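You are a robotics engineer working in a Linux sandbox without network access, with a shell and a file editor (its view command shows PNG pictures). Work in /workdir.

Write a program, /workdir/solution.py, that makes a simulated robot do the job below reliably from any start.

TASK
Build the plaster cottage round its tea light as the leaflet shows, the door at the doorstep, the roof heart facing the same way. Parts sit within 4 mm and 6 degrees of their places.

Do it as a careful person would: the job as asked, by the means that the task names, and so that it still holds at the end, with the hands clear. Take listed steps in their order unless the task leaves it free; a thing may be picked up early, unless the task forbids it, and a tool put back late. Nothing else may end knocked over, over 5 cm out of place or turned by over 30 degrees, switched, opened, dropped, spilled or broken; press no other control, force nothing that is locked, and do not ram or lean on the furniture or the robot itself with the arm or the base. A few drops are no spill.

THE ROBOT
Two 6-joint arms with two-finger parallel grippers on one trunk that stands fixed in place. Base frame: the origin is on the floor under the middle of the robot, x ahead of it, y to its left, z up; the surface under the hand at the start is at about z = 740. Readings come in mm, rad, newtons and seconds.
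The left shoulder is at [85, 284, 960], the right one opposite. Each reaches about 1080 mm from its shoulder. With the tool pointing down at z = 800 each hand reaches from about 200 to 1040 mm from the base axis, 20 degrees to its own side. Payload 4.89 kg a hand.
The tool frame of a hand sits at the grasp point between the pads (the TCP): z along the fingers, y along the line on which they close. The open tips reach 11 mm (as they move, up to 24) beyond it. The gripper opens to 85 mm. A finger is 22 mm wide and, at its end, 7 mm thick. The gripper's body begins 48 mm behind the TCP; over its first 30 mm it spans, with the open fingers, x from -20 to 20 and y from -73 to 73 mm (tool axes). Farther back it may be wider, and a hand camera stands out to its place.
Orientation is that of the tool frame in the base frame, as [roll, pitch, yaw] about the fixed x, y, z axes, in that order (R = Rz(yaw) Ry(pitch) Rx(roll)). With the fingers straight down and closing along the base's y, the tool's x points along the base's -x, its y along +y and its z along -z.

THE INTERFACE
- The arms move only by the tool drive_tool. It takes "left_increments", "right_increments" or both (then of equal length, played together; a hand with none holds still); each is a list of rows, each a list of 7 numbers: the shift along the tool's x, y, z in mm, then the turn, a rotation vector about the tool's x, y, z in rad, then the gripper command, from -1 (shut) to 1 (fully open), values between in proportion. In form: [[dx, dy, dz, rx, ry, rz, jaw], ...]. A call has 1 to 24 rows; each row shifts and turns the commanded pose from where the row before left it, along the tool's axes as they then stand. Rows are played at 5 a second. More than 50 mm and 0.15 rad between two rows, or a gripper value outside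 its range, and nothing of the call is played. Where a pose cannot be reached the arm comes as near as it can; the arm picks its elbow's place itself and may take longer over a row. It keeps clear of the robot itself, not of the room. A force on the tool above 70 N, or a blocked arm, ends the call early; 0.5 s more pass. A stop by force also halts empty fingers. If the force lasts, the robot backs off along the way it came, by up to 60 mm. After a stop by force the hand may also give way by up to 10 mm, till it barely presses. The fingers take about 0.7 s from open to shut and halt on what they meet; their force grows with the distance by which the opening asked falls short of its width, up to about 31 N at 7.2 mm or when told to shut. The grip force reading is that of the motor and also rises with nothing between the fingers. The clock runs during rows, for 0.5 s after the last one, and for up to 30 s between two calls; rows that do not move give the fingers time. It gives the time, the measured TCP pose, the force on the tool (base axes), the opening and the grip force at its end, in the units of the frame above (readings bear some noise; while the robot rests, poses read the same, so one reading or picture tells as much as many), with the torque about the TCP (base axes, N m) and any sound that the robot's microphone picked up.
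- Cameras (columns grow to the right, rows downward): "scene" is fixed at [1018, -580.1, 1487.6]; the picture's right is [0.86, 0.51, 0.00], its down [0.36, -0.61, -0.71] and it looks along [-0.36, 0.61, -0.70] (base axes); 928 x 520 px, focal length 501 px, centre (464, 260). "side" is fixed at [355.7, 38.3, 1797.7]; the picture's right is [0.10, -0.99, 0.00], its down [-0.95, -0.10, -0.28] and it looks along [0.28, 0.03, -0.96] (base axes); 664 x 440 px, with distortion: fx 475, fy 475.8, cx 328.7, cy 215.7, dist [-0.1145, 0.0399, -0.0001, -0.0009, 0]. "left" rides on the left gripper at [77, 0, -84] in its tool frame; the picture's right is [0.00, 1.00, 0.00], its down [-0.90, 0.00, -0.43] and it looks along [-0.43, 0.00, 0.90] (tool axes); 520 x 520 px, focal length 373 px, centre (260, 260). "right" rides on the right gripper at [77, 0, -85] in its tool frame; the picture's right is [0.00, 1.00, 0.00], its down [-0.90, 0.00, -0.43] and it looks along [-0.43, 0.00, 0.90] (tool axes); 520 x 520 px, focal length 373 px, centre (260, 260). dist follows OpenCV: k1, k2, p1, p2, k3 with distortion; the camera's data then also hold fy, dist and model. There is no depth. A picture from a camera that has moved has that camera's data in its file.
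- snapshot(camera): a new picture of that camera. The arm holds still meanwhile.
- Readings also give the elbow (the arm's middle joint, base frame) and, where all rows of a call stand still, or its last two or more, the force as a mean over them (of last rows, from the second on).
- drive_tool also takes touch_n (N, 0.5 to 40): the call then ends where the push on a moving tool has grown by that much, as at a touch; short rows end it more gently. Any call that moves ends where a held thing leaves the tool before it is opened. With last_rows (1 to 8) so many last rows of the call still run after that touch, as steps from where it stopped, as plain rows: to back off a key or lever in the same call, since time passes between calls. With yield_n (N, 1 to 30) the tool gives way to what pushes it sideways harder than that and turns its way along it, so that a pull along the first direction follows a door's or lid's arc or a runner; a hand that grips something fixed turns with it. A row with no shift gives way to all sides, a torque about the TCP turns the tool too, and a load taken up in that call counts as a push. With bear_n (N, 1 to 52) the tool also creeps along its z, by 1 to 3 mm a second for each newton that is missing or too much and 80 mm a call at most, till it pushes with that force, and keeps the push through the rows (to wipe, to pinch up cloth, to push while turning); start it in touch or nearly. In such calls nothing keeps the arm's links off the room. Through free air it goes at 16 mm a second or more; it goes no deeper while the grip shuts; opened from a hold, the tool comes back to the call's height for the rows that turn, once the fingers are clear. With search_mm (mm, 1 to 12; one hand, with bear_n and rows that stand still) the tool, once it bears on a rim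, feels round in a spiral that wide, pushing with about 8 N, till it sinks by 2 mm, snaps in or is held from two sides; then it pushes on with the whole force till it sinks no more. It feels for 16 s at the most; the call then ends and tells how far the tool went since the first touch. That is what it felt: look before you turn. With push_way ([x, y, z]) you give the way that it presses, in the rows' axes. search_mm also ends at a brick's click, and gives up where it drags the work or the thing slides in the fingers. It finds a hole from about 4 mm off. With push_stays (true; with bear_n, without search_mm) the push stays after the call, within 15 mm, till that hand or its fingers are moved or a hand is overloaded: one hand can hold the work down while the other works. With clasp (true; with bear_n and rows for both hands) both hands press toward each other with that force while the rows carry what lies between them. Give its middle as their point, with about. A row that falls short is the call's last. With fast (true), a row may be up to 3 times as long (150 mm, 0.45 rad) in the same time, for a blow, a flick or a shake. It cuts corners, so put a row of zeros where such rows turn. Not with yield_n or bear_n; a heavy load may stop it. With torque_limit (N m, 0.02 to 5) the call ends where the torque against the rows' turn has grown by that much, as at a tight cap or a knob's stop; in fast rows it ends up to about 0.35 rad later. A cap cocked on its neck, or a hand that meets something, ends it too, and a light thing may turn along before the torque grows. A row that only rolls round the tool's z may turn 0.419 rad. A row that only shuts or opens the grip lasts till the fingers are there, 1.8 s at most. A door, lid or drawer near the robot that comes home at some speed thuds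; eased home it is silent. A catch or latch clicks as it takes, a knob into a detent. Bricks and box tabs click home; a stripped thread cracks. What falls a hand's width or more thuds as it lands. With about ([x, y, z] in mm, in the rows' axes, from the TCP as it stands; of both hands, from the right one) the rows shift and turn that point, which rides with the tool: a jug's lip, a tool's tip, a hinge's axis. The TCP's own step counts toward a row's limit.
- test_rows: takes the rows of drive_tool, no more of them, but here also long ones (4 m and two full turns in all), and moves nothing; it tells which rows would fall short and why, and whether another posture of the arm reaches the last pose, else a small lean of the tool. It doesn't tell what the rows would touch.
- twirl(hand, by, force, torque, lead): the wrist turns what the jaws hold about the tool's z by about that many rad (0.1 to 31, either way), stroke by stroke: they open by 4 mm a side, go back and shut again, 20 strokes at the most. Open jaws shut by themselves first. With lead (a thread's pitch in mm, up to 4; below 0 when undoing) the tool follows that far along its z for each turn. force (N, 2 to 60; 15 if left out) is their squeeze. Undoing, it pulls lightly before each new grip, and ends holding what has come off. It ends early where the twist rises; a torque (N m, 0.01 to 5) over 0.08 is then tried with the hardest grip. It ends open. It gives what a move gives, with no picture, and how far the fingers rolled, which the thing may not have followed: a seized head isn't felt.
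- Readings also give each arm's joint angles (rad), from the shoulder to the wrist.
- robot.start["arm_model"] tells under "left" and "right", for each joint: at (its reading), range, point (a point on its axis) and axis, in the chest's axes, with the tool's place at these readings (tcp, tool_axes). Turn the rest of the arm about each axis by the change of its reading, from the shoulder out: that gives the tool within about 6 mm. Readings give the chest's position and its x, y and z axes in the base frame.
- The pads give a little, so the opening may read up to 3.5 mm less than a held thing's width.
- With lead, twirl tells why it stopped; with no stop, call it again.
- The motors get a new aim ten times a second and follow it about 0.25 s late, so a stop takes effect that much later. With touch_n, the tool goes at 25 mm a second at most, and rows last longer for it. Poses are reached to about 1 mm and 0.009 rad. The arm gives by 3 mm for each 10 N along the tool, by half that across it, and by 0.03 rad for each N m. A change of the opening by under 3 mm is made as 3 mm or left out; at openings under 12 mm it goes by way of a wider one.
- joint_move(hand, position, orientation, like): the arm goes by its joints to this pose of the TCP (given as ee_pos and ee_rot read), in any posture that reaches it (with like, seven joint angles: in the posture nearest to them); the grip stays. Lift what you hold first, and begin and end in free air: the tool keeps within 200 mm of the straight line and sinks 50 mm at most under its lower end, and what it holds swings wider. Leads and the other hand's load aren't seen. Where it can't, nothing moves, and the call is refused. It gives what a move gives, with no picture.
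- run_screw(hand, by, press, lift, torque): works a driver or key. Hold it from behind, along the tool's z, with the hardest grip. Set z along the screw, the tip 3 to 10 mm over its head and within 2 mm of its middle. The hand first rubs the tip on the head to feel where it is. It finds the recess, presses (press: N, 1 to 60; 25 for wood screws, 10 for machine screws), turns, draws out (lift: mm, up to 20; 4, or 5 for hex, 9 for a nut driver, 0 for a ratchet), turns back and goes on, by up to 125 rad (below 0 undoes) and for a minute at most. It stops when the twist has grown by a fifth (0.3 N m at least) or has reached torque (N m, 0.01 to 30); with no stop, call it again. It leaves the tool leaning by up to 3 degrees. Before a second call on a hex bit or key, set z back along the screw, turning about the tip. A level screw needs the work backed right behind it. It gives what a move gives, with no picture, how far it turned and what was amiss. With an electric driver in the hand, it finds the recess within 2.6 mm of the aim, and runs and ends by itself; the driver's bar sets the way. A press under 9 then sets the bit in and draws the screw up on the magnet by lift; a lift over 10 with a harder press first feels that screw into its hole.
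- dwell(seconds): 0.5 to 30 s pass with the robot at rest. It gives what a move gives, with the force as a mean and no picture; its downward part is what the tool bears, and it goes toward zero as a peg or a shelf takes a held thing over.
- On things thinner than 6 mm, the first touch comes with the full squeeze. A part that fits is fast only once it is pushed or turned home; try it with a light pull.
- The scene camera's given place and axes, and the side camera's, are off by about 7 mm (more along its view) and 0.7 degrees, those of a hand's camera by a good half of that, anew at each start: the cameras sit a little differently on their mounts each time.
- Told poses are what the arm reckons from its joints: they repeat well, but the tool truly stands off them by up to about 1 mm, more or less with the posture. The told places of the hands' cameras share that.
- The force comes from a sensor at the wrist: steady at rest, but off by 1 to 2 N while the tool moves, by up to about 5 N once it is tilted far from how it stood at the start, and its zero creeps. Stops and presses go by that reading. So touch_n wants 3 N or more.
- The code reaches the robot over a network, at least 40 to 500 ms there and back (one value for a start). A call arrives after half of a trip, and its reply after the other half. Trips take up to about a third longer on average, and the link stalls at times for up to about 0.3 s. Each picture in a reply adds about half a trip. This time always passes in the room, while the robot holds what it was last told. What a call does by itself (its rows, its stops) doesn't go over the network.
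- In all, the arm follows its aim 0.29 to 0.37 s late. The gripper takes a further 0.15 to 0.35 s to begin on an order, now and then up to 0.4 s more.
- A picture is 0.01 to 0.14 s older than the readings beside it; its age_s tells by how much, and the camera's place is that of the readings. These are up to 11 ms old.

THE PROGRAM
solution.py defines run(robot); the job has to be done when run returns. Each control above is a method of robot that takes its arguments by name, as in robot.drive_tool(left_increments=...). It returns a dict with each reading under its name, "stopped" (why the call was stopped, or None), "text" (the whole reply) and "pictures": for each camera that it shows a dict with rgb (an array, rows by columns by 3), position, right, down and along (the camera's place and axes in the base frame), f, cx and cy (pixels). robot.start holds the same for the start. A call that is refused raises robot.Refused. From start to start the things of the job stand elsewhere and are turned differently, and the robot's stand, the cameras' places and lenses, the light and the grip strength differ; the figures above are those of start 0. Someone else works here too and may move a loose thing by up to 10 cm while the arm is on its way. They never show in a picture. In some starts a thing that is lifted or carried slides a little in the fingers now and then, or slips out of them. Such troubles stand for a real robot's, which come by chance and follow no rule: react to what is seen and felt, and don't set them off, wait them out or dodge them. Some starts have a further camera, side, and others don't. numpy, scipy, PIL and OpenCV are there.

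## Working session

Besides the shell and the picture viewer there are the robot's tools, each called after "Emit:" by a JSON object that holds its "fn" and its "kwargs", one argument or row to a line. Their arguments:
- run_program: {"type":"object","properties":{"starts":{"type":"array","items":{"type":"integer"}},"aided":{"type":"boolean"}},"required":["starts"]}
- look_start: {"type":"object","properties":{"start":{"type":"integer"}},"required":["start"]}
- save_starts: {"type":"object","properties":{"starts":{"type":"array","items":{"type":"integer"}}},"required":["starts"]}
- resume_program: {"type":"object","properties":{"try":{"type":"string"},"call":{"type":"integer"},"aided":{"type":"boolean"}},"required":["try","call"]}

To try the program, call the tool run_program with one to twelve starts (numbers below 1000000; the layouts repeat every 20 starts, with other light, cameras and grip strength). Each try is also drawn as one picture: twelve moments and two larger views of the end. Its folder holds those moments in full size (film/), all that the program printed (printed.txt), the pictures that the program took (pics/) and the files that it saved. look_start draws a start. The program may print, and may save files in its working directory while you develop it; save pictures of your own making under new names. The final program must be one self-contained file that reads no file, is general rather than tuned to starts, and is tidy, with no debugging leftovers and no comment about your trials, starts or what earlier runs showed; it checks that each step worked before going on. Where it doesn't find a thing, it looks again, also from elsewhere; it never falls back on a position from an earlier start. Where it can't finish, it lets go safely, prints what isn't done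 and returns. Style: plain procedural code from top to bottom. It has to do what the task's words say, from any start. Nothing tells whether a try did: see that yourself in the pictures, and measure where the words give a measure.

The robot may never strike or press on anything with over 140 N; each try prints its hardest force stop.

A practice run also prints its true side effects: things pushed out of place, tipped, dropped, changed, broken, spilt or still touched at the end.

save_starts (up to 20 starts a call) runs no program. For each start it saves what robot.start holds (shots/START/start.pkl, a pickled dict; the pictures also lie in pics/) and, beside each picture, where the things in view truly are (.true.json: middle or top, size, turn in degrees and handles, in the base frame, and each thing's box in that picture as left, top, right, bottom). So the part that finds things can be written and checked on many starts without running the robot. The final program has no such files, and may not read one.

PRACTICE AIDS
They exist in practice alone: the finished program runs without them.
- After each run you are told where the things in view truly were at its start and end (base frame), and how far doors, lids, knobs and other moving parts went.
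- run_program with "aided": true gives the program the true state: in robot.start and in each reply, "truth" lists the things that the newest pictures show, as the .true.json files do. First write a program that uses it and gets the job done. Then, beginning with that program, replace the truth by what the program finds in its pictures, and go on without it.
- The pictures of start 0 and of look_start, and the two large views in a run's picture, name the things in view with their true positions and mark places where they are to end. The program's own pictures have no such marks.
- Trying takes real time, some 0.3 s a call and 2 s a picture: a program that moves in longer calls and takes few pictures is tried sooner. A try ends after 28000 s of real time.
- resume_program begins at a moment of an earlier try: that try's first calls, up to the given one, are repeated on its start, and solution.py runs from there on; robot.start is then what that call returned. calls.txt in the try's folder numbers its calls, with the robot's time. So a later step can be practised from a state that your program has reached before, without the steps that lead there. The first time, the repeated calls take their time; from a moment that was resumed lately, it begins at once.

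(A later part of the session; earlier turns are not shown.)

Emit:
{"fn": "run_program", "kwargs": {
  "starts": [0,1,2,3,4,5,6,7,8,9],
  "aided": true
}}

```text
start 0: the program ran to its end; ended at 83 s after 28 calls; force stops 0; side effects: none; picture: runs/006_start0/film.png
truly, at the start (base frame, mm): cottage base middle [834.0, 24.0, 752.0], turned 2.0 degrees; battery tea light middle [884.0, -121.0, 759.0], turned -161.0 degrees; cottage heart wall middle [788.0, 371.0, 810.0], turned -91.0 degrees; cottage door wall middle [787.0, 239.0, 810.0], turned -91.0 degrees; cottage side wall middle [718.0, 372.0, 780.0], turned -91.0 degrees; cottage side wall middle [717.0, 240.0, 780.0], turned -91.0 degrees; cottage roof slab middle [576.0, 33.0, 754.0], turned -171.0 degrees; cottage roof slab middle [634.0, -122.0, 754.0], turned 98.0 degrees; cottage ridge beam middle [707.0, -200.0, 746.0], turned -104.0 degrees; cottage chimney middle [737.0, -273.0, 756.0], turned -17.0 degrees; cottage roof heart middle [994.0, -234.0, 764.0], turned 175.0 degrees; pink mould half middle [669.0, -417.0, 750.0], turned -87.0 degrees; blue mould half middle [769.0, -417.0, 749.0], turned -87.0 degrees; wall rack middle [752.0, 306.0, 749.0], turned -91.0 degrees
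truly, at the end (base frame, mm): cottage base middle [834.0, 24.0, 752.0], turned 2.0 degrees; battery tea light middle [884.0, -121.0, 759.0], turned -161.0 degrees; cottage heart wall middle [788.0, 371.0, 810.0], turned -91.0 degrees; cottage door wall middle [787.0, 239.0, 810.0], turned -91.0 degrees; cottage side wall middle [718.0, 372.0, 780.0], turned -91.0 degrees; cottage side wall middle [717.0, 240.0, 780.0], turned -91.0 degrees; cottage roof slab middle [576.0, 33.0, 754.0], turned -171.0 degrees; cottage roof slab middle [634.0, -122.0, 754.0], turned 98.0 degrees; cottage ridge beam middle [707.0, -200.0, 746.0], turned -104.0 degrees; cottage chimney middle [737.0, -273.0, 756.0], turned -17.0 degrees; cottage roof heart middle [994.0, -234.0, 764.0], turned 175.0 degrees
right (470, -300, 20, 0) True (np.float64(0.8774964387392692), np.float64(0.14895748375040338)) 11.2 None
right (620, -250, 140, 0) True (np.float64(0.2236067977500298), np.float64(0.034784879621561814)) 17.6 None
right (760, -320, 0, 10) True (np.float64(0.7280109889280456), np.float64(0.1631672298900425)) 24.4 None
right (760, -60, 0, 10) True (np.float64(0.51961524227065), np.float64(0.2411321117141741)) 29.6 None
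right (740, -40, -100, 0) True (np.float64(0.4123105625617564), np.float64(0.32674920831431103)) 35.2 None
right (500, -40, -70, 0) True (np.float64(0.42426406871193456), np.float64(0.12710787491063946)) 40.3 None
left (470, 120, 30, 0) True (np.float64(0.8831760866327972), np.float64(0.1946079788941675)) 51.7 None
left (740, 120, -30, 10) True (np.float64(0.6082762530298295), np.float64(0.15096869261191925)) 57.1 None
left (700, 180, 100, 0) True (np.float64(0.3741657386773273), np.float64(0.31676916870386207)) 63.6 None
left (760, 360, -10, 10) True (np.float64(1.2688577540449002), np.float64(0.13878333325571826)) 69.5 None
left (640, 300, -140, 0) True (np.float64(0.6708203932499369), np.float64(0.258684373503179)) 75.9 None
left (450, 330, -10, 0) True (np.float64(1.3379088160260144), np.float64(0.14917851150873587)) 82.3 None

start 1: the program ran to its end; ended at 76 s after 28 calls; force stops 0; side effects: none; picture: runs/006_start1/film.png
truly, at the start (base frame, mm): cottage base middle [706.0, 56.0, 752.0], turned -80.0 degrees; battery tea light middle [844.0, -92.0, 759.0], turned 114.0 degrees; cottage heart wall middle [715.0, 384.0, 810.0], turned -115.0 degrees; cottage door wall middle [659.0, 264.0, 810.0], turned -115.0 degrees; cottage side wall middle [652.0, 413.0, 780.0], turned -115.0 degrees; cottage side wall middle [596.0, 294.0, 780.0], turned -115.0 degrees; cottage roof slab middle [676.0, -71.0, 754.0], turned -92.0 degrees; cottage roof slab middle [528.0, -179.0, 754.0], turned 109.0 degrees; cottage ridge beam middle [692.0, -220.0, 746.0], turned -98.0 degrees; cottage chimney middle [556.0, 4.0, 756.0], turned 8.0 degrees; cottage roof heart middle [850.0, -174.0, 764.0], turned -95.0 degrees; wall rack middle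 [655.0, 339.0, 749.0], turned -115.0 degrees; pink mould half middle [619.0, -417.0, 750.0], turned -87.0 degrees; blue mould half middle [719.0, -417.0, 749.0], turned -87.0 degrees
truly, at the end (base frame, mm): cottage base middle [706.0, 56.0, 752.0], turned -80.0 degrees; battery tea light middle [844.0, -92.0, 759.0], turned 114.0 degrees; cottage heart wall middle [715.0, 384.0, 810.0], turned -115.0 degrees; cottage door wall middle [659.0, 264.0, 810.0], turned -115.0 degrees; cottage side wall middle [652.0, 413.0, 780.0], turned -115.0 degrees; cottage side wall middle [596.0, 294.0, 780.0], turned -115.0 degrees; cottage roof slab middle [676.0, -71.0, 754.0], turned -92.0 degrees; cottage roof slab middle [528.0, -179.0, 754.0], turned 109.0 degrees; cottage ridge beam middle [692.0, -220.0, 746.0], turned -98.0 degrees; cottage chimney middle [556.0, 4.0, 756.0], turned 8.0 degrees; cottage roof heart middle [850.0, -174.0, 764.0], turned -95.0 degrees; wall rack middle [655.0, 339.0, 749.0], turned -115.0 degrees; pink mould half middle [619.0, -417.0, 750.0], turned -87.0 degrees
right (470, -300, 20, 0) True (np.float64(0.7071067811865476), np.float64(0.3923916977853106)) 10.3 None
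right (620, -250, 140, 0) True (np.float64(0.2236067977500171), np.float64(0.14066185785509874)) 15.9 None
right (760, -320, 0, 10) True (np.float64(0.10000000000002274), np.float64(0.2411321117081282)) 22.2 None
right (760, -60, 0, 10) True (np.float64(0.2449489742783648), np.float64(0.2411321117081282)) 26.9 None
right (740, -40, -100, 0) True (np.float64(0.4582575694956696), np.float64(0.23608662116016427)) 32.1 None
right (500, -40, -70, 0) True (np.float64(0.28284271247461296), np.float64(0.034862652883874905)) 36.6 None
left (470, 120, 30, 0) True (np.float64(0.3605551275463903), np.float64(0.2722233468217573)) 47.0 None
left (740, 120, -30, 10) True (np.float64(0.5385164807134937), np.float64(0.18082259062132813)) 51.9 None
left (700, 180, 100, 0) True (np.float64(0.5656854249492863), np.float64(0.2778517325142597)) 57.7 None
left (760, 360, -10, 10) True (np.float64(0.6164414002968903), np.float64(0.16200176482088213)) 63.2 None
left (640, 300, -140, 0) True (np.float64(0.5196152422706173), np.float64(0.11975266336270134)) 69.0 None
left (450, 330, -10, 0) True (np.float64(0.509901951359361), np.float64(0.18816743696879415)) 74.9 None

start 2: the program ran to its end; ended at 72 s after 28 calls; force stops 0; side effects: none; picture: runs/006_start2/film.png
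truly, at the start (base frame, mm): cottage base middle [623.0, 54.0, 752.0], turned -93.0 degrees; battery tea light middle [804.0, -1.0, 759.0], turned 8.0 degrees; cottage heart wall middle [717.0, 372.0, 810.0], turned -81.0 degrees; cottage door wall middle [738.0, 242.0, 810.0], turned -81.0 degrees; cottage side wall middle [648.0, 360.0, 780.0], turned -81.0 degrees; cottage side wall middle [669.0, 230.0, 780.0], turned -81.0 degrees; cottage roof slab middle [777.0, -80.0, 754.0], turned 99.0 degrees; cottage roof slab middle [832.0, -296.0, 754.0], turned -110.0 degrees; cottage ridge beam middle [615.0, -103.0, 746.0], turned 53.0 degrees; cottage chimney middle [665.0, -264.0, 756.0], turned 150.0 degrees; cottage roof heart middle [725.0, -204.0, 764.0], turned 39.0 degrees; wall rack middle [693.0, 301.0, 749.0], turned -81.0 degrees; pink mould half middle [619.0, -417.0, 750.0], turned -87.0 degrees; blue mould half middle [719.0, -417.0, 749.0], turned -87.0 degrees
truly, at the end (base frame, mm): cottage base middle [623.0, 54.0, 752.0], turned -93.0 degrees; battery tea light middle [804.0, -1.0, 759.0], turned 8.0 degrees; cottage heart wall middle [717.0, 372.0, 810.0], turned -81.0 degrees; cottage door wall middle [738.0, 242.0, 810.0], turned -81.0 degrees; cottage side wall middle [648.0, 360.0, 780.0], turned -81.0 degrees; cottage side wall middle [669.0, 230.0, 780.0], turned -81.0 degrees; cottage roof slab middle [777.0, -80.0, 754.0], turned 99.0 degrees; cottage roof slab middle [832.0, -296.0, 754.0], turned -110.0 degrees; cottage ridge beam middle [615.0, -103.0, 746.0], turned 53.0 degrees; cottage chimney middle [665.0, -264.0, 756.0], turned 150.0 degrees; cottage roof heart middle [725.0, -204.0, 764.0], turned 39.0 degrees;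 wall rack middle [693.0, 301.0, 749.0], turned -81.0 degrees; pink mould half middle [619.0, -417.0, 750.0], turned -87.0 degrees
right (470, -300, 20, 0) True (np.float64(0.6708203932498606), np.float64(0.34699546018216404)) 9.7 None
right (620, -250, 140, 0) True (np.float64(0.45825756949561375), np.float64(0.33784259494077207)) 15.1 None
right (760, -320, 0, 10) True (np.float64(0.4472135955000342), np.float64(0.14308697530976852)) 21.1 None
right (760, -60, 0, 10) True (np.float64(0.6782329983125323), np.float64(0.14308697530976852)) 25.5 None
right (740, -40, -100, 0) True (np.float64(0.7348469228349542), np.float64(0.13176681285980205)) 30.3 None
right (500, -40, -70, 0) True (np.float64(0.36055512754642177), np.float64(0.27876203345107126)) 34.5 None
left (470, 120, 30, 0) True (np.float64(0.49999999999997724), np.float64(0.18614232018085353)) 44.6 None
left (740, 120, -30, 10) True (np.float64(1.0816653826391733), np.float64(0.2583387626605491)) 49.2 None
left (700, 180, 100, 0) True (np.float64(0.7071067811865395), np.float64(0.20639638654779574)) 54.8 None
left (760, 360, -10, 10) True (np.float64(1.170469991071976), np.float64(0.22328000130427048)) 60.0 None
left (640, 300, -140, 0) True (np.float64(0.8485281374238222), np.float64(0.30248092477574406)) 65.6 None
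left (450, 330, -10, 0) True (np.float64(1.0723805294764404), np.float64(0.3230761300796982)) 71.2 None

start 3: the program ran to its end; ended at 73 s after 28 calls; force stops 0; side effects: none; picture: runs/006_start3/film.png
truly, at the start (base frame, mm): cottage base middle [659.0, 43.0, 752.0], turned -86.0 degrees; battery tea light middle [797.0, 47.0, 759.0], turned -176.0 degrees; cottage heart wall middle [675.0, 390.0, 810.0], turned -106.0 degrees; cottage door wall middle [639.0, 263.0, 810.0], turned -106.0 degrees; cottage side wall middle [607.0, 408.0, 780.0], turned -106.0 degrees; cottage side wall middle [572.0, 281.0, 780.0], turned -106.0 degrees; cottage roof slab middle [596.0, -81.0, 754.0], turned -96.0 degrees; cottage roof slab middle [665.0, -212.0, 754.0], turned 96.0 degrees; cottage ridge beam middle [789.0, -138.0, 746.0], turned -29.0 degrees; cottage chimney middle [487.0, -244.0, 756.0], turned 111.0 degrees; cottage roof heart middle [799.0, -294.0, 764.0], turned -36.0 degrees; wall rack middle [623.0, 336.0, 749.0], turned -106.0 degrees; pink mould half middle [619.0, -417.0, 750.0], turned -87.0 degrees; blue mould half middle [719.0, -417.0, 749.0], turned -87.0 degrees
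truly, at the end (base frame, mm): cottage base middle [659.0, 43.0, 752.0], turned -86.0 degrees; battery tea light middle [797.0, 47.0, 759.0], turned -176.0 degrees; cottage heart wall middle [675.0, 390.0, 810.0], turned -106.0 degrees; cottage door wall middle [639.0, 263.0, 810.0], turned -106.0 degrees; cottage side wall middle [607.0, 408.0, 780.0], turned -106.0 degrees; cottage side wall middle [572.0, 281.0, 780.0], turned -106.0 degrees; cottage roof slab middle [596.0, -81.0, 754.0], turned -96.0 degrees; cottage roof slab middle [665.0, -212.0, 754.0], turned 96.0 degrees; cottage ridge beam middle [789.0, -138.0, 746.0], turned -29.0 degrees; cottage chimney middle [487.0, -244.0, 756.0], turned 111.0 degrees; cottage roof heart middle [799.0, -294.0, 764.0], turned -36.0 degrees; wall rack middle [623.0, 336.0, 749.0], turned -106.0 degrees; pink mould half middle [619.0, -417.0, 750.0], turned -87.0 degrees
right (470, -300, 20, 0) True (np.float64(0.4898979485567006), np.float64(0.2868728281698257)) 11.0 None
right (620, -250, 140, 0) True (np.float64(0.8366600265340551), np.float64(0.15246161236807532)) 16.4 None
right (760, -320, 0, 10) True (np.float64(0.37416573867740327), np.float64(0.2411321117081282)) 22.4 None
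right (760, -60, 0, 10) True (np.float64(0.7810249675906374), np.float64(0.14308697530976852)) 26.7 None
right (740, -40, -100, 0) True (np.float64(0.6324555320336916), np.float64(0.20146553529024502)) 31.4 None
right (500, -40, -70, 0) True (np.float64(0.3000000000000232), np.float64(0.2550436045501878)) 35.6 None
left (470, 120, 30, 0) True (np.float64(0.5744562646537752), np.float64(0.23036864115313724)) 45.6 None
left (740, 120, -30, 10) True (np.float64(0.787400787401232), np.float64(0.2190001514633144)) 50.2 None
left (700, 180, 100, 0) True (np.float64(0.6999999999999886), np.float64(0.20758703819664712)) 55.9 None
left (760, 360, -10, 10) True (np.float64(0.4123105625618184), np.float64(0.38749025379623714)) 61.0 None
left (640, 300, -140, 0) True (np.float64(0.8124038404636827), np.float64(0.024528764059770253)) 66.6 None
left (450, 330, -10, 0) True (np.float64(0.94339811320567), np.float64(0.3230761300796982)) 72.1 None

start 4: the program ran to its end; ended at 72 s after 28 calls; force stops 0; side effects: none; picture: runs/006_start4/film.png
truly, at the start (base frame, mm): cottage base middle [663.0, 58.0, 752.0], turned 122.0 degrees; battery tea light middle [774.0, -187.0, 759.0], turned -163.0 degrees; cottage heart wall middle [671.0, 366.0, 810.0], turned -117.0 degrees; cottage door wall middle [611.0, 249.0, 810.0], turned -117.0 degrees; cottage side wall middle [609.0, 398.0, 780.0], turned -117.0 degrees; cottage side wall middle [548.0, 281.0, 780.0], turned -117.0 degrees; cottage roof slab middle [508.0, -264.0, 754.0], turned 103.0 degrees; cottage roof slab middle [696.0, -89.0, 754.0], turned 93.0 degrees; cottage ridge beam middle [888.0, -254.0, 746.0], turned -59.0 degrees; cottage chimney middle [626.0, -186.0, 756.0], turned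 -157.0 degrees; cottage roof heart middle [699.0, -264.0, 764.0], turned 47.0 degrees; wall rack middle [610.0, 324.0, 749.0], turned -117.0 degrees; pink mould half middle [619.0, -417.0, 750.0], turned -87.0 degrees; cottage leaflet middle [953.0, 138.0, 873.0], turned -83.0 degrees; blue mould half middle [719.0, -417.0, 749.0], turned -87.0 degrees
truly, at the end (base frame, mm): cottage base middle [663.0, 58.0, 752.0], turned 122.0 degrees; battery tea light middle [774.0, -187.0, 759.0], turned -163.0 degrees; cottage heart wall middle [671.0, 366.0, 810.0], turned -117.0 degrees; cottage door wall middle [611.0, 249.0, 810.0], turned -117.0 degrees; cottage side wall middle [609.0, 398.0, 780.0], turned -117.0 degrees; cottage side wall middle [548.0, 281.0, 780.0], turned -117.0 degrees; cottage roof slab middle [508.0, -264.0, 754.0], turned 103.0 degrees; cottage roof slab middle [696.0, -89.0, 754.0], turned 93.0 degrees; cottage ridge beam middle [888.0, -254.0, 746.0], turned -59.0 degrees; cottage chimney middle [626.0, -186.0, 756.0], turned -157.0 degrees; cottage roof heart middle [699.0, -264.0, 764.0], turned 47.0 degrees; wall rack middle [610.0, 324.0, 749.0], turned -117.0 degrees; pink mould half middle [619.0, -417.0, 750.0], turned -87.0 degrees
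right (470, -300, 20, 0) True (np.float64(0.41231056256185983), np.float64(0.38983917630307513)) 10.1 None
right (620, -250, 140, 0) True (np.float64(0.45825756949568197), np.float64(0.3792584854656737)) 15.5 None
right (760, -320, 0, 10) True (np.float64(0.3000000000000303), np.float64(0.23402039284138756)) 21.6 None
right (760, -60, 0, 10) True (np.float64(0.4123105625617564), np.float64(0.23402039284138756)) 26.0 None
right (740, -40, -100, 0) True (np.float64(0.17320508075684918), np.float64(0.19003748150175714)) 30.8 None
right (500, -40, -70, 0) True (np.float64(0.7280109889279646), np.float64(0.29224758176336013)) 35.1 None
left (470, 120, 30, 0) True (np.float64(0.7141428428542722), np.float64(0.22617602138507445)) 45.2 None
left (740, 120, -30, 10) True (np.float64(0.748331477354856), np.float64(0.08725428078471338)) 49.8 None
left (700, 180, 100, 0) True (np.float64(1.1000000000000847), np.float64(0.3592242250038673)) 55.5 None
left (760, 360, -10, 10) True (np.float64(1.2688577540449897), np.float64(0.26142117306041196)) 60.7 None
left (640, 300, -140, 0) True (np.float64(1.0440306508910366), np.float64(0.24429625542897454)) 66.3 None
left (450, 330, -10, 0) True (np.float64(1.1224972160322706), np.float64(0.33780504954016405)) 72.0 None

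start 5: the program ran to its end; ended at 74 s after 28 calls; force stops 0; side effects: none; picture: runs/006_start5/film.png
truly, at the start (base frame, mm): cottage base middle [719.0, 97.0, 752.0], turned -90.0 degrees; battery tea light middle [865.0, 120.0, 759.0], turned -168.0 degrees; cottage heart wall middle [695.0, 396.0, 810.0], turned -83.0 degrees; cottage door wall middle [712.0, 266.0, 810.0], turned -83.0 degrees; cottage side wall middle [626.0, 387.0, 780.0], turned -83.0 degrees; cottage side wall middle [643.0, 257.0, 780.0], turned -83.0 degrees; cottage roof slab middle [806.0, -36.0, 754.0], turned -101.0 degrees; cottage roof slab middle [605.0, -125.0, 754.0], turned -95.0 degrees; cottage ridge beam middle [730.0, -161.0, 746.0], turned 21.0 degrees; cottage chimney middle [717.0, -257.0, 756.0], turned 80.0 degrees; cottage roof heart middle [869.0, -112.0, 764.0], turned 158.0 degrees; wall rack middle [669.0, 327.0, 749.0], turned -83.0 degrees; pink mould half middle [669.0, -367.0, 750.0], turned -87.0 degrees
truly, at the end (base frame, mm): cottage base middle [719.0, 97.0, 752.0], turned -90.0 degrees; battery tea light middle [865.0, 120.0, 759.0], turned -168.0 degrees; cottage heart wall middle [695.0, 396.0, 810.0], turned -83.0 degrees; cottage door wall middle [712.0, 266.0, 810.0], turned -83.0 degrees; cottage side wall middle [626.0, 387.0, 780.0], turned -83.0 degrees; cottage side wall middle [643.0, 257.0, 780.0], turned -83.0 degrees; cottage roof slab middle [806.0, -36.0, 754.0], turned -101.0 degrees; cottage roof slab middle [605.0, -125.0, 754.0], turned -95.0 degrees; cottage ridge beam middle [730.0, -161.0, 746.0], turned 21.0 degrees; cottage chimney middle [717.0, -257.0, 756.0], turned 80.0 degrees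; cottage roof heart middle [869.0, -112.0, 764.0], turned 158.0 degrees; wall rack middle [669.0, 327.0, 749.0], turned -83.0 degrees
right (470, -300, 20, 0) True (np.float64(0.5099019513592383), np.float64(0.3082559722255232)) 9.7 None
right (620, -250, 140, 0) True (np.float64(0.5385164807135412), np.float64(0.23571797674746375)) 15.3 None
right (760, -320, 0, 10) True (np.float64(0.6164414002968718), np.float64(0.23402039284138756)) 21.5 None
right (760, -60, 0, 10) True (np.float64(0.6403124237432862), np.float64(0.29191611120931044)) 26.1 None
right (740, -40, -100, 0) True (np.float64(0.7348469228350006), np.float64(0.25566020964467184)) 31.1 None
right (500, -40, -70, 0) True (np.float64(0.41231056256179777), np.float64(0.11214740957432637)) 35.4 None
left (470, 120, 30, 0) True (np.float64(0.591607978309964), np.float64(0.32155238182649143)) 45.8 None
left (740, 120, -30, 10) True (np.float64(1.0488088481701014), np.float64(0.1266977157098241)) 50.6 None
left (700, 180, 100, 0) True (np.float64(0.36055512754635477), np.float64(0.22863048277898218)) 56.4 None
left (760, 360, -10, 10) True (np.float64(0.8774964387391396), np.float64(0.230398370106976)) 61.8 None
left (640, 300, -140, 0) True (np.float64(0.5477225575051868), np.float64(0.331746527165758)) 67.6 None
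left (450, 330, -10, 0) True (np.float64(0.989949493661162), np.float64(0.3479231241708551)) 73.5 None

start 6: the program ran to its end; ended at 70 s after 28 calls; force stops 0; side effects: none; picture: runs/006_start6/film.png
truly, at the start (base frame, mm): cottage base middle [769.0, 147.0, 752.0], turned -90.0 degrees; battery tea light middle [902.0, 106.0, 759.0], turned -145.0 degrees; cottage heart wall middle [775.0, 461.0, 810.0], turned -83.0 degrees; cottage door wall middle [791.0, 330.0, 810.0], turned -83.0 degrees; cottage side wall middle [705.0, 453.0, 780.0], turned -83.0 degrees; cottage side wall middle [722.0, 322.0, 780.0], turned -83.0 degrees; cottage roof slab middle [800.0, -45.0, 754.0], turned -77.0 degrees; cottage roof slab middle [962.0, -154.0, 754.0], turned -9.0 degrees; cottage ridge beam middle [669.0, -148.0, 746.0], turned -171.0 degrees; cottage chimney middle [638.0, 101.0, 756.0], turned 103.0 degrees; cottage roof heart middle [1010.0, -23.0, 764.0], turned 178.0 degrees; wall rack middle [748.0, 392.0, 749.0], turned -83.0 degrees; pink mould half middle [719.0, -317.0, 750.0], turned -87.0 degrees; blue mould half middle [819.0, -317.0, 749.0], turned -87.0 degrees
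truly, at the end (base frame, mm): cottage base middle [769.0, 147.0, 752.0], turned -90.0 degrees; battery tea light middle [902.0, 106.0, 759.0], turned -145.0 degrees; cottage heart wall middle [775.0, 461.0, 810.0], turned -83.0 degrees; cottage door wall middle [791.0, 330.0, 810.0], turned -83.0 degrees; cottage side wall middle [705.0, 453.0, 780.0], turned -83.0 degrees; cottage side wall middle [722.0, 322.0, 780.0], turned -83.0 degrees; cottage roof slab middle [800.0, -45.0, 754.0], turned -77.0 degrees; cottage roof slab middle [962.0, -154.0, 754.0], turned -9.0 degrees; cottage ridge beam middle [669.0, -148.0, 746.0], turned -171.0 degrees; cottage chimney middle [638.0, 101.0, 756.0], turned 103.0 degrees; cottage roof heart middle [1010.0, -23.0, 764.0], turned 178.0 degrees
right (470, -300, 20, 0) True (np.float64(0.5830951894844969), np.float64(0.12641055203064902)) 10.9 None
right (620, -250, 140, 0) True (np.float64(0.37416573867743363), np.float64(0.26559516196711475)) 16.1 None
right (760, -320, 0, 10) True (np.float64(0.6557438524301584), np.float64(0.21875702500012367)) 21.8 None
right (760, -60, 0, 10) True (np.float64(0.4242640687119111), np.float64(0.12435847655294965)) 26.0 None
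right (740, -40, -100, 0) True (np.float64(0.9949874371066563), np.float64(0.17638267178277545)) 30.5 None
right (500, -40, -70, 0) True (np.float64(0.3000000000000232), np.float64(0.18116989823794952)) 34.5 None
left (470, 120, 30, 0) True (np.float64(0.8602325267042534), np.float64(0.1862549821648555)) 44.2 None
left (740, 120, -30, 10) True (np.float64(0.7874007874011869), np.float64(0.14693921715240055)) 48.6 None
left (700, 180, 100, 0) True (np.float64(1.3266499161422303), np.float64(0.1771343163677981)) 53.9 None
left (760, 360, -10, 10) True (np.float64(0.8124038404636408), np.float64(0.2618165548429023)) 58.9 None
left (640, 300, -140, 0) True (np.float64(0.8246211251235818), np.float64(0.20598215153338)) 64.2 None
left (450, 330, -10, 0) True (np.float64(0.7141428428543359), np.float64(0.2136949131814153)) 69.6 None

start 7: the program ran to its end; ended at 76 s after 28 calls; force stops 0; side effects: none; picture: runs/006_start7/film.png
truly, at the start (base frame, mm): cottage base middle [542.0, 93.0, 752.0], turned -90.0 degrees; battery tea light middle [896.0, -160.0, 759.0], turned -161.0 degrees; cottage heart wall middle [636.0, 389.0, 810.0], turned -80.0 degrees; cottage door wall middle [658.0, 259.0, 810.0], turned -80.0 degrees; cottage side wall middle [567.0, 377.0, 780.0], turned -80.0 degrees; cottage side wall middle [589.0, 247.0, 780.0], turned -80.0 degrees; cottage roof slab middle [526.0, -85.0, 754.0], turned 8.0 degrees; cottage roof slab middle [711.0, -49.0, 754.0], turned -8.0 degrees; cottage ridge beam middle [664.0, -213.0, 746.0], turned -101.0 degrees; cottage chimney middle [668.0, 101.0, 756.0], turned 178.0 degrees; cottage roof heart middle [721.0, -146.0, 764.0], turned -22.0 degrees; wall rack middle [612.0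, 318.0, 749.0], turned -80.0 degrees; cottage leaflet middle [927.0, 132.0, 873.0], turned -88.0 degrees; pink mould half middle [569.0, -367.0, 750.0], turned -87.0 degrees; blue mould half middle [669.0, -367.0, 749.0], turned -87.0 degrees
truly, at the end (base frame, mm): cottage base middle [542.0, 93.0, 752.0], turned -90.0 degrees; battery tea light middle [896.0, -160.0, 759.0], turned -161.0 degrees; cottage heart wall middle [636.0, 389.0, 810.0], turned -80.0 degrees; cottage door wall middle [658.0, 259.0, 810.0], turned -80.0 degrees; cottage side wall middle [567.0, 377.0, 780.0], turned -80.0 degrees; cottage side wall middle [589.0, 247.0, 780.0], turned -80.0 degrees; cottage roof slab middle [526.0, -85.0, 754.0], turned 8.0 degrees; cottage roof slab middle [711.0, -49.0, 754.0], turned -8.0 degrees; cottage ridge beam middle [664.0, -213.0, 746.0], turned -101.0 degrees; cottage chimney middle [668.0, 101.0, 756.0], turned 178.0 degrees; cottage roof heart middle [721.0, -146.0, 764.0], turned -22.0 degrees; wall rack middle [612.0, 318.0, 749.0], turned -80.0 degrees; pink mould half middle [569.0, -367.0, 750.0], turned -87.0 degrees
right (470, -300, 20, 0) True (np.float64(0.7483314773548521), np.float64(0.20762171303110075)) 11.9 None
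right (620, -250, 140, 0) True (np.float64(0.5), np.float64(0.09156379265493259)) 17.4 None
right (760, -320, 0, 10) True (np.float64(0.4472135954999579), np.float64(0.2919161112068134)) 23.6 None
right (760, -60, 0, 10) True (np.float64(0.8544003745317594), np.float64(0.2919161112068134)) 28.2 None
right (740, -40, -100, 0) True (np.float64(0.424264068711886), np.float64(0.26057936875646776)) 33.3 None
right (500, -40, -70, 0) True (np.float64(0.374165738677428), np.float64(0.2550436045501878)) 37.6 None
left (470, 120, 30, 0) True (np.float64(0.6324555320336849), np.float64(0.18614232018085353)) 47.9 None
left (740, 120, -30, 10) True (np.float64(0.8062257748298461), np.float64(0.15794451911779317)) 52.7 None
left (700, 180, 100, 0) True (np.float64(0.37416573867738046), np.float64(0.24713180987632963)) 58.5 None
left (760, 360, -10, 10) True (np.float64(1.0198039027185213), np.float64(0.13878333325571826)) 63.9 None
left (640, 300, -140, 0) True (np.float64(0.8602325267042733), np.float64(0.3120184177293343)) 69.6 None
left (450, 330, -10, 0) True (np.float64(0.4582575694956634), np.float64(0.15983679744753676)) 75.3 None

start 8: the program ran to its end; ended at 68 s after 28 calls; force stops 0; side effects: none; picture: runs/006_start8/film.png
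truly, at the start (base frame, mm): cottage base middle [626.0, 25.0, 752.0], turned 29.0 degrees; battery tea light middle [765.0, -44.0, 759.0], turned 14.0 degrees; cottage heart wall middle [625.0, 365.0, 810.0], turned -70.0 degrees; cottage door wall middle [670.0, 241.0, 810.0], turned -70.0 degrees; cottage side wall middle [559.0, 342.0, 780.0], turned -70.0 degrees; cottage side wall middle [604.0, 217.0, 780.0], turned -70.0 degrees; cottage roof slab middle [807.0, -153.0, 754.0], turned 97.0 degrees; cottage roof slab middle [638.0, -149.0, 754.0], turned 81.0 degrees; cottage ridge beam middle [657.0, -239.0, 746.0], turned -70.0 degrees; cottage chimney middle [897.0, -277.0, 756.0], turned -34.0 degrees; cottage roof heart middle [752.0, -264.0, 764.0], turned -100.0 degrees; wall rack middle [614.0, 291.0, 749.0], turned -70.0 degrees; pink mould half middle [619.0, -417.0, 750.0], turned -87.0 degrees; blue mould half middle [719.0, -417.0, 749.0], turned -87.0 degrees; cottage leaflet middle [983.0, 78.0, 873.0], turned -90.0 degrees
truly, at the end (base frame, mm): cottage base middle [626.0, 25.0, 752.0], turned 29.0 degrees; battery tea light middle [765.0, -44.0, 759.0], turned 14.0 degrees; cottage heart wall middle [625.0, 365.0, 810.0], turned -70.0 degrees; cottage door wall middle [670.0, 241.0, 810.0], turned -70.0 degrees; cottage side wall middle [559.0, 342.0, 780.0], turned -70.0 degrees; cottage side wall middle [604.0, 217.0, 780.0], turned -70.0 degrees; cottage roof slab middle [807.0, -153.0, 754.0], turned 97.0 degrees; cottage roof slab middle [638.0, -149.0, 754.0], turned 81.0 degrees; cottage ridge beam middle [657.0, -239.0, 746.0], turned -70.0 degrees; cottage chimney middle [897.0, -277.0, 756.0], turned -34.0 degrees;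 cottage roof heart middle [752.0, -264.0, 764.0], turned -100.0 degrees; wall rack middle [614.0, 291.0, 749.0], turned -70.0 degrees; pink mould half middle [619.0, -417.0, 750.0], turned -87.0 degrees
right (470, -300, 20, 0) True (np.float64(0.8062257748298832), np.float64(0.09611470760489763)) 10.1 None
right (620, -250, 140, 0) True (np.float64(0.9433981132057002), np.float64(0.23787674710489126)) 15.1 None
right (760, -320, 0, 10) True (np.float64(0.7874007874012013), np.float64(0.4009014831332492)) 20.8 None
right (760, -60, 0, 10) True (np.float64(1.2328828005938128), np.float64(0.32726579829745645)) 24.9 None
right (740, -40, -100, 0) True (np.float64(0.5385164807134672), np.float64(0.4048754046281605)) 29.3 None
right (500, -40, -70, 0) True (np.float64(0.4690415759823072), np.float64(0.19089057695203196)) 33.2 None
left (470, 120, 30, 0) True (np.float64(1.2999999999999894), np.float64(0.2574724670903398)) 42.8 None
left (740, 120, -30, 10) True (np.float64(0.9486832980504749), np.float64(0.12411238272337154)) 47.1 None
left (700, 180, 100, 0) True (np.float64(1.1357816691600529), np.float64(0.09249189102766352)) 52.3 None
left (760, 360, -10, 10) True (np.float64(1.4999999999999318), np.float64(0.1786268885537071)) 57.2 None
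left (640, 300, -140, 0) True (np.float64(1.3453624047074235), np.float64(0.2357047972636293)) 62.5 None
left (450, 330, -10, 0) True (np.float64(1.1661903789690717), np.float64(0.41202677665920157)) 67.8 None

start 9: the program ran to its end; ended at 68 s after 28 calls; force stops 0; side effects: none; picture: runs/006_start9/film.png
truly, at the start (base frame, mm): cottage base middle [586.0, 12.0, 752.0], turned -146.0 degrees; battery tea light middle [765.0, -136.0, 759.0], turned 139.0 degrees; cottage heart wall middle [648.0, 388.0, 810.0], turned -80.0 degrees; cottage door wall middle [671.0, 258.0, 810.0], turned -80.0 degrees; cottage side wall middle [579.0, 376.0, 780.0], turned -80.0 degrees; cottage side wall middle [602.0, 246.0, 780.0], turned -80.0 degrees; cottage roof slab middle [784.0, 196.0, 754.0], turned 153.0 degrees; cottage roof slab middle [492.0, -172.0, 754.0], turned 68.0 degrees; cottage ridge beam middle [752.0, -231.0, 746.0], turned 106.0 degrees; cottage chimney middle [751.0, 84.0, 756.0], turned 52.0 degrees; cottage roof heart middle [922.0, -292.0, 764.0], turned -157.0 degrees; wall rack middle [625.0, 317.0, 749.0], turned -80.0 degrees; pink mould half middle [619.0, -417.0, 750.0], turned -87.0 degrees
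truly, at the end (base frame, mm): cottage base middle [586.0, 12.0, 752.0], turned -146.0 degrees; battery tea light middle [765.0, -136.0, 759.0], turned 139.0 degrees; cottage heart wall middle [648.0, 388.0, 810.0], turned -80.0 degrees; cottage door wall middle [671.0, 258.0, 810.0], turned -80.0 degrees; cottage side wall middle [579.0, 376.0, 780.0], turned -80.0 degrees; cottage side wall middle [602.0, 246.0, 780.0], turned -80.0 degrees; cottage roof slab middle [784.0, 196.0, 754.0], turned 153.0 degrees; cottage roof slab middle [492.0, -172.0, 754.0], turned 68.0 degrees; cottage ridge beam middle [752.0, -231.0, 746.0], turned 106.0 degrees; cottage chimney middle [751.0, 84.0, 756.0], turned 52.0 degrees; cottage roof heart middle [922.0, -292.0, 764.0], turned -157.0 degrees; wall rack middle [625.0, 317.0, 749.0], turned -80.0 degrees; pink mould half middle [619.0, -417.0, 750.0], turned -87.0 degrees
right (470, -300, 20, 0) True (np.float64(0.7681145747869097), np.float64(0.21330945768526424)) 9.8 None
right (620, -250, 140, 0) True (np.float64(0.7348469228349659), np.float64(0.18148419598464394)) 15.0 None
right (760, -320, 0, 10) True (np.float64(0.7071067811865154), np.float64(0.16506806312981231)) 20.7 None
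right (760, -60, 0, 10) True (np.float64(0.8717797887081618), np.float64(0.16506806312981231)) 24.8 None
right (740, -40, -100, 0) True (np.float64(0.17320508075684918), np.float64(0.2859294866721645)) 29.4 None
right (500, -40, -70, 0) True (np.float64(0.969535971483347), np.float64(0.18116989823794952)) 33.3 None
left (470, 120, 30, 0) True (np.float64(0.316227766016793), np.float64(0.18582252686200706)) 43.0 None
left (740, 120, -30, 10) True (np.float64(0.5385164807134093), np.float64(0.1266977157098241)) 47.3 None
left (700, 180, 100, 0) True (np.float64(0.8774964387391527), np.float64(0.3406208799434832)) 52.6 None
left (760, 360, -10, 10) True (np.float64(0.6164414002968903), np.float64(0.09572228318922511)) 57.6 None
left (640, 300, -140, 0) True (np.float64(0.4123105625617495), np.float64(0.13598940297914427)) 62.9 None
left (450, 330, -10, 0) True (np.float64(0.31622776601680197), np.float64(0.16136839714499665)) 68.2 None
```

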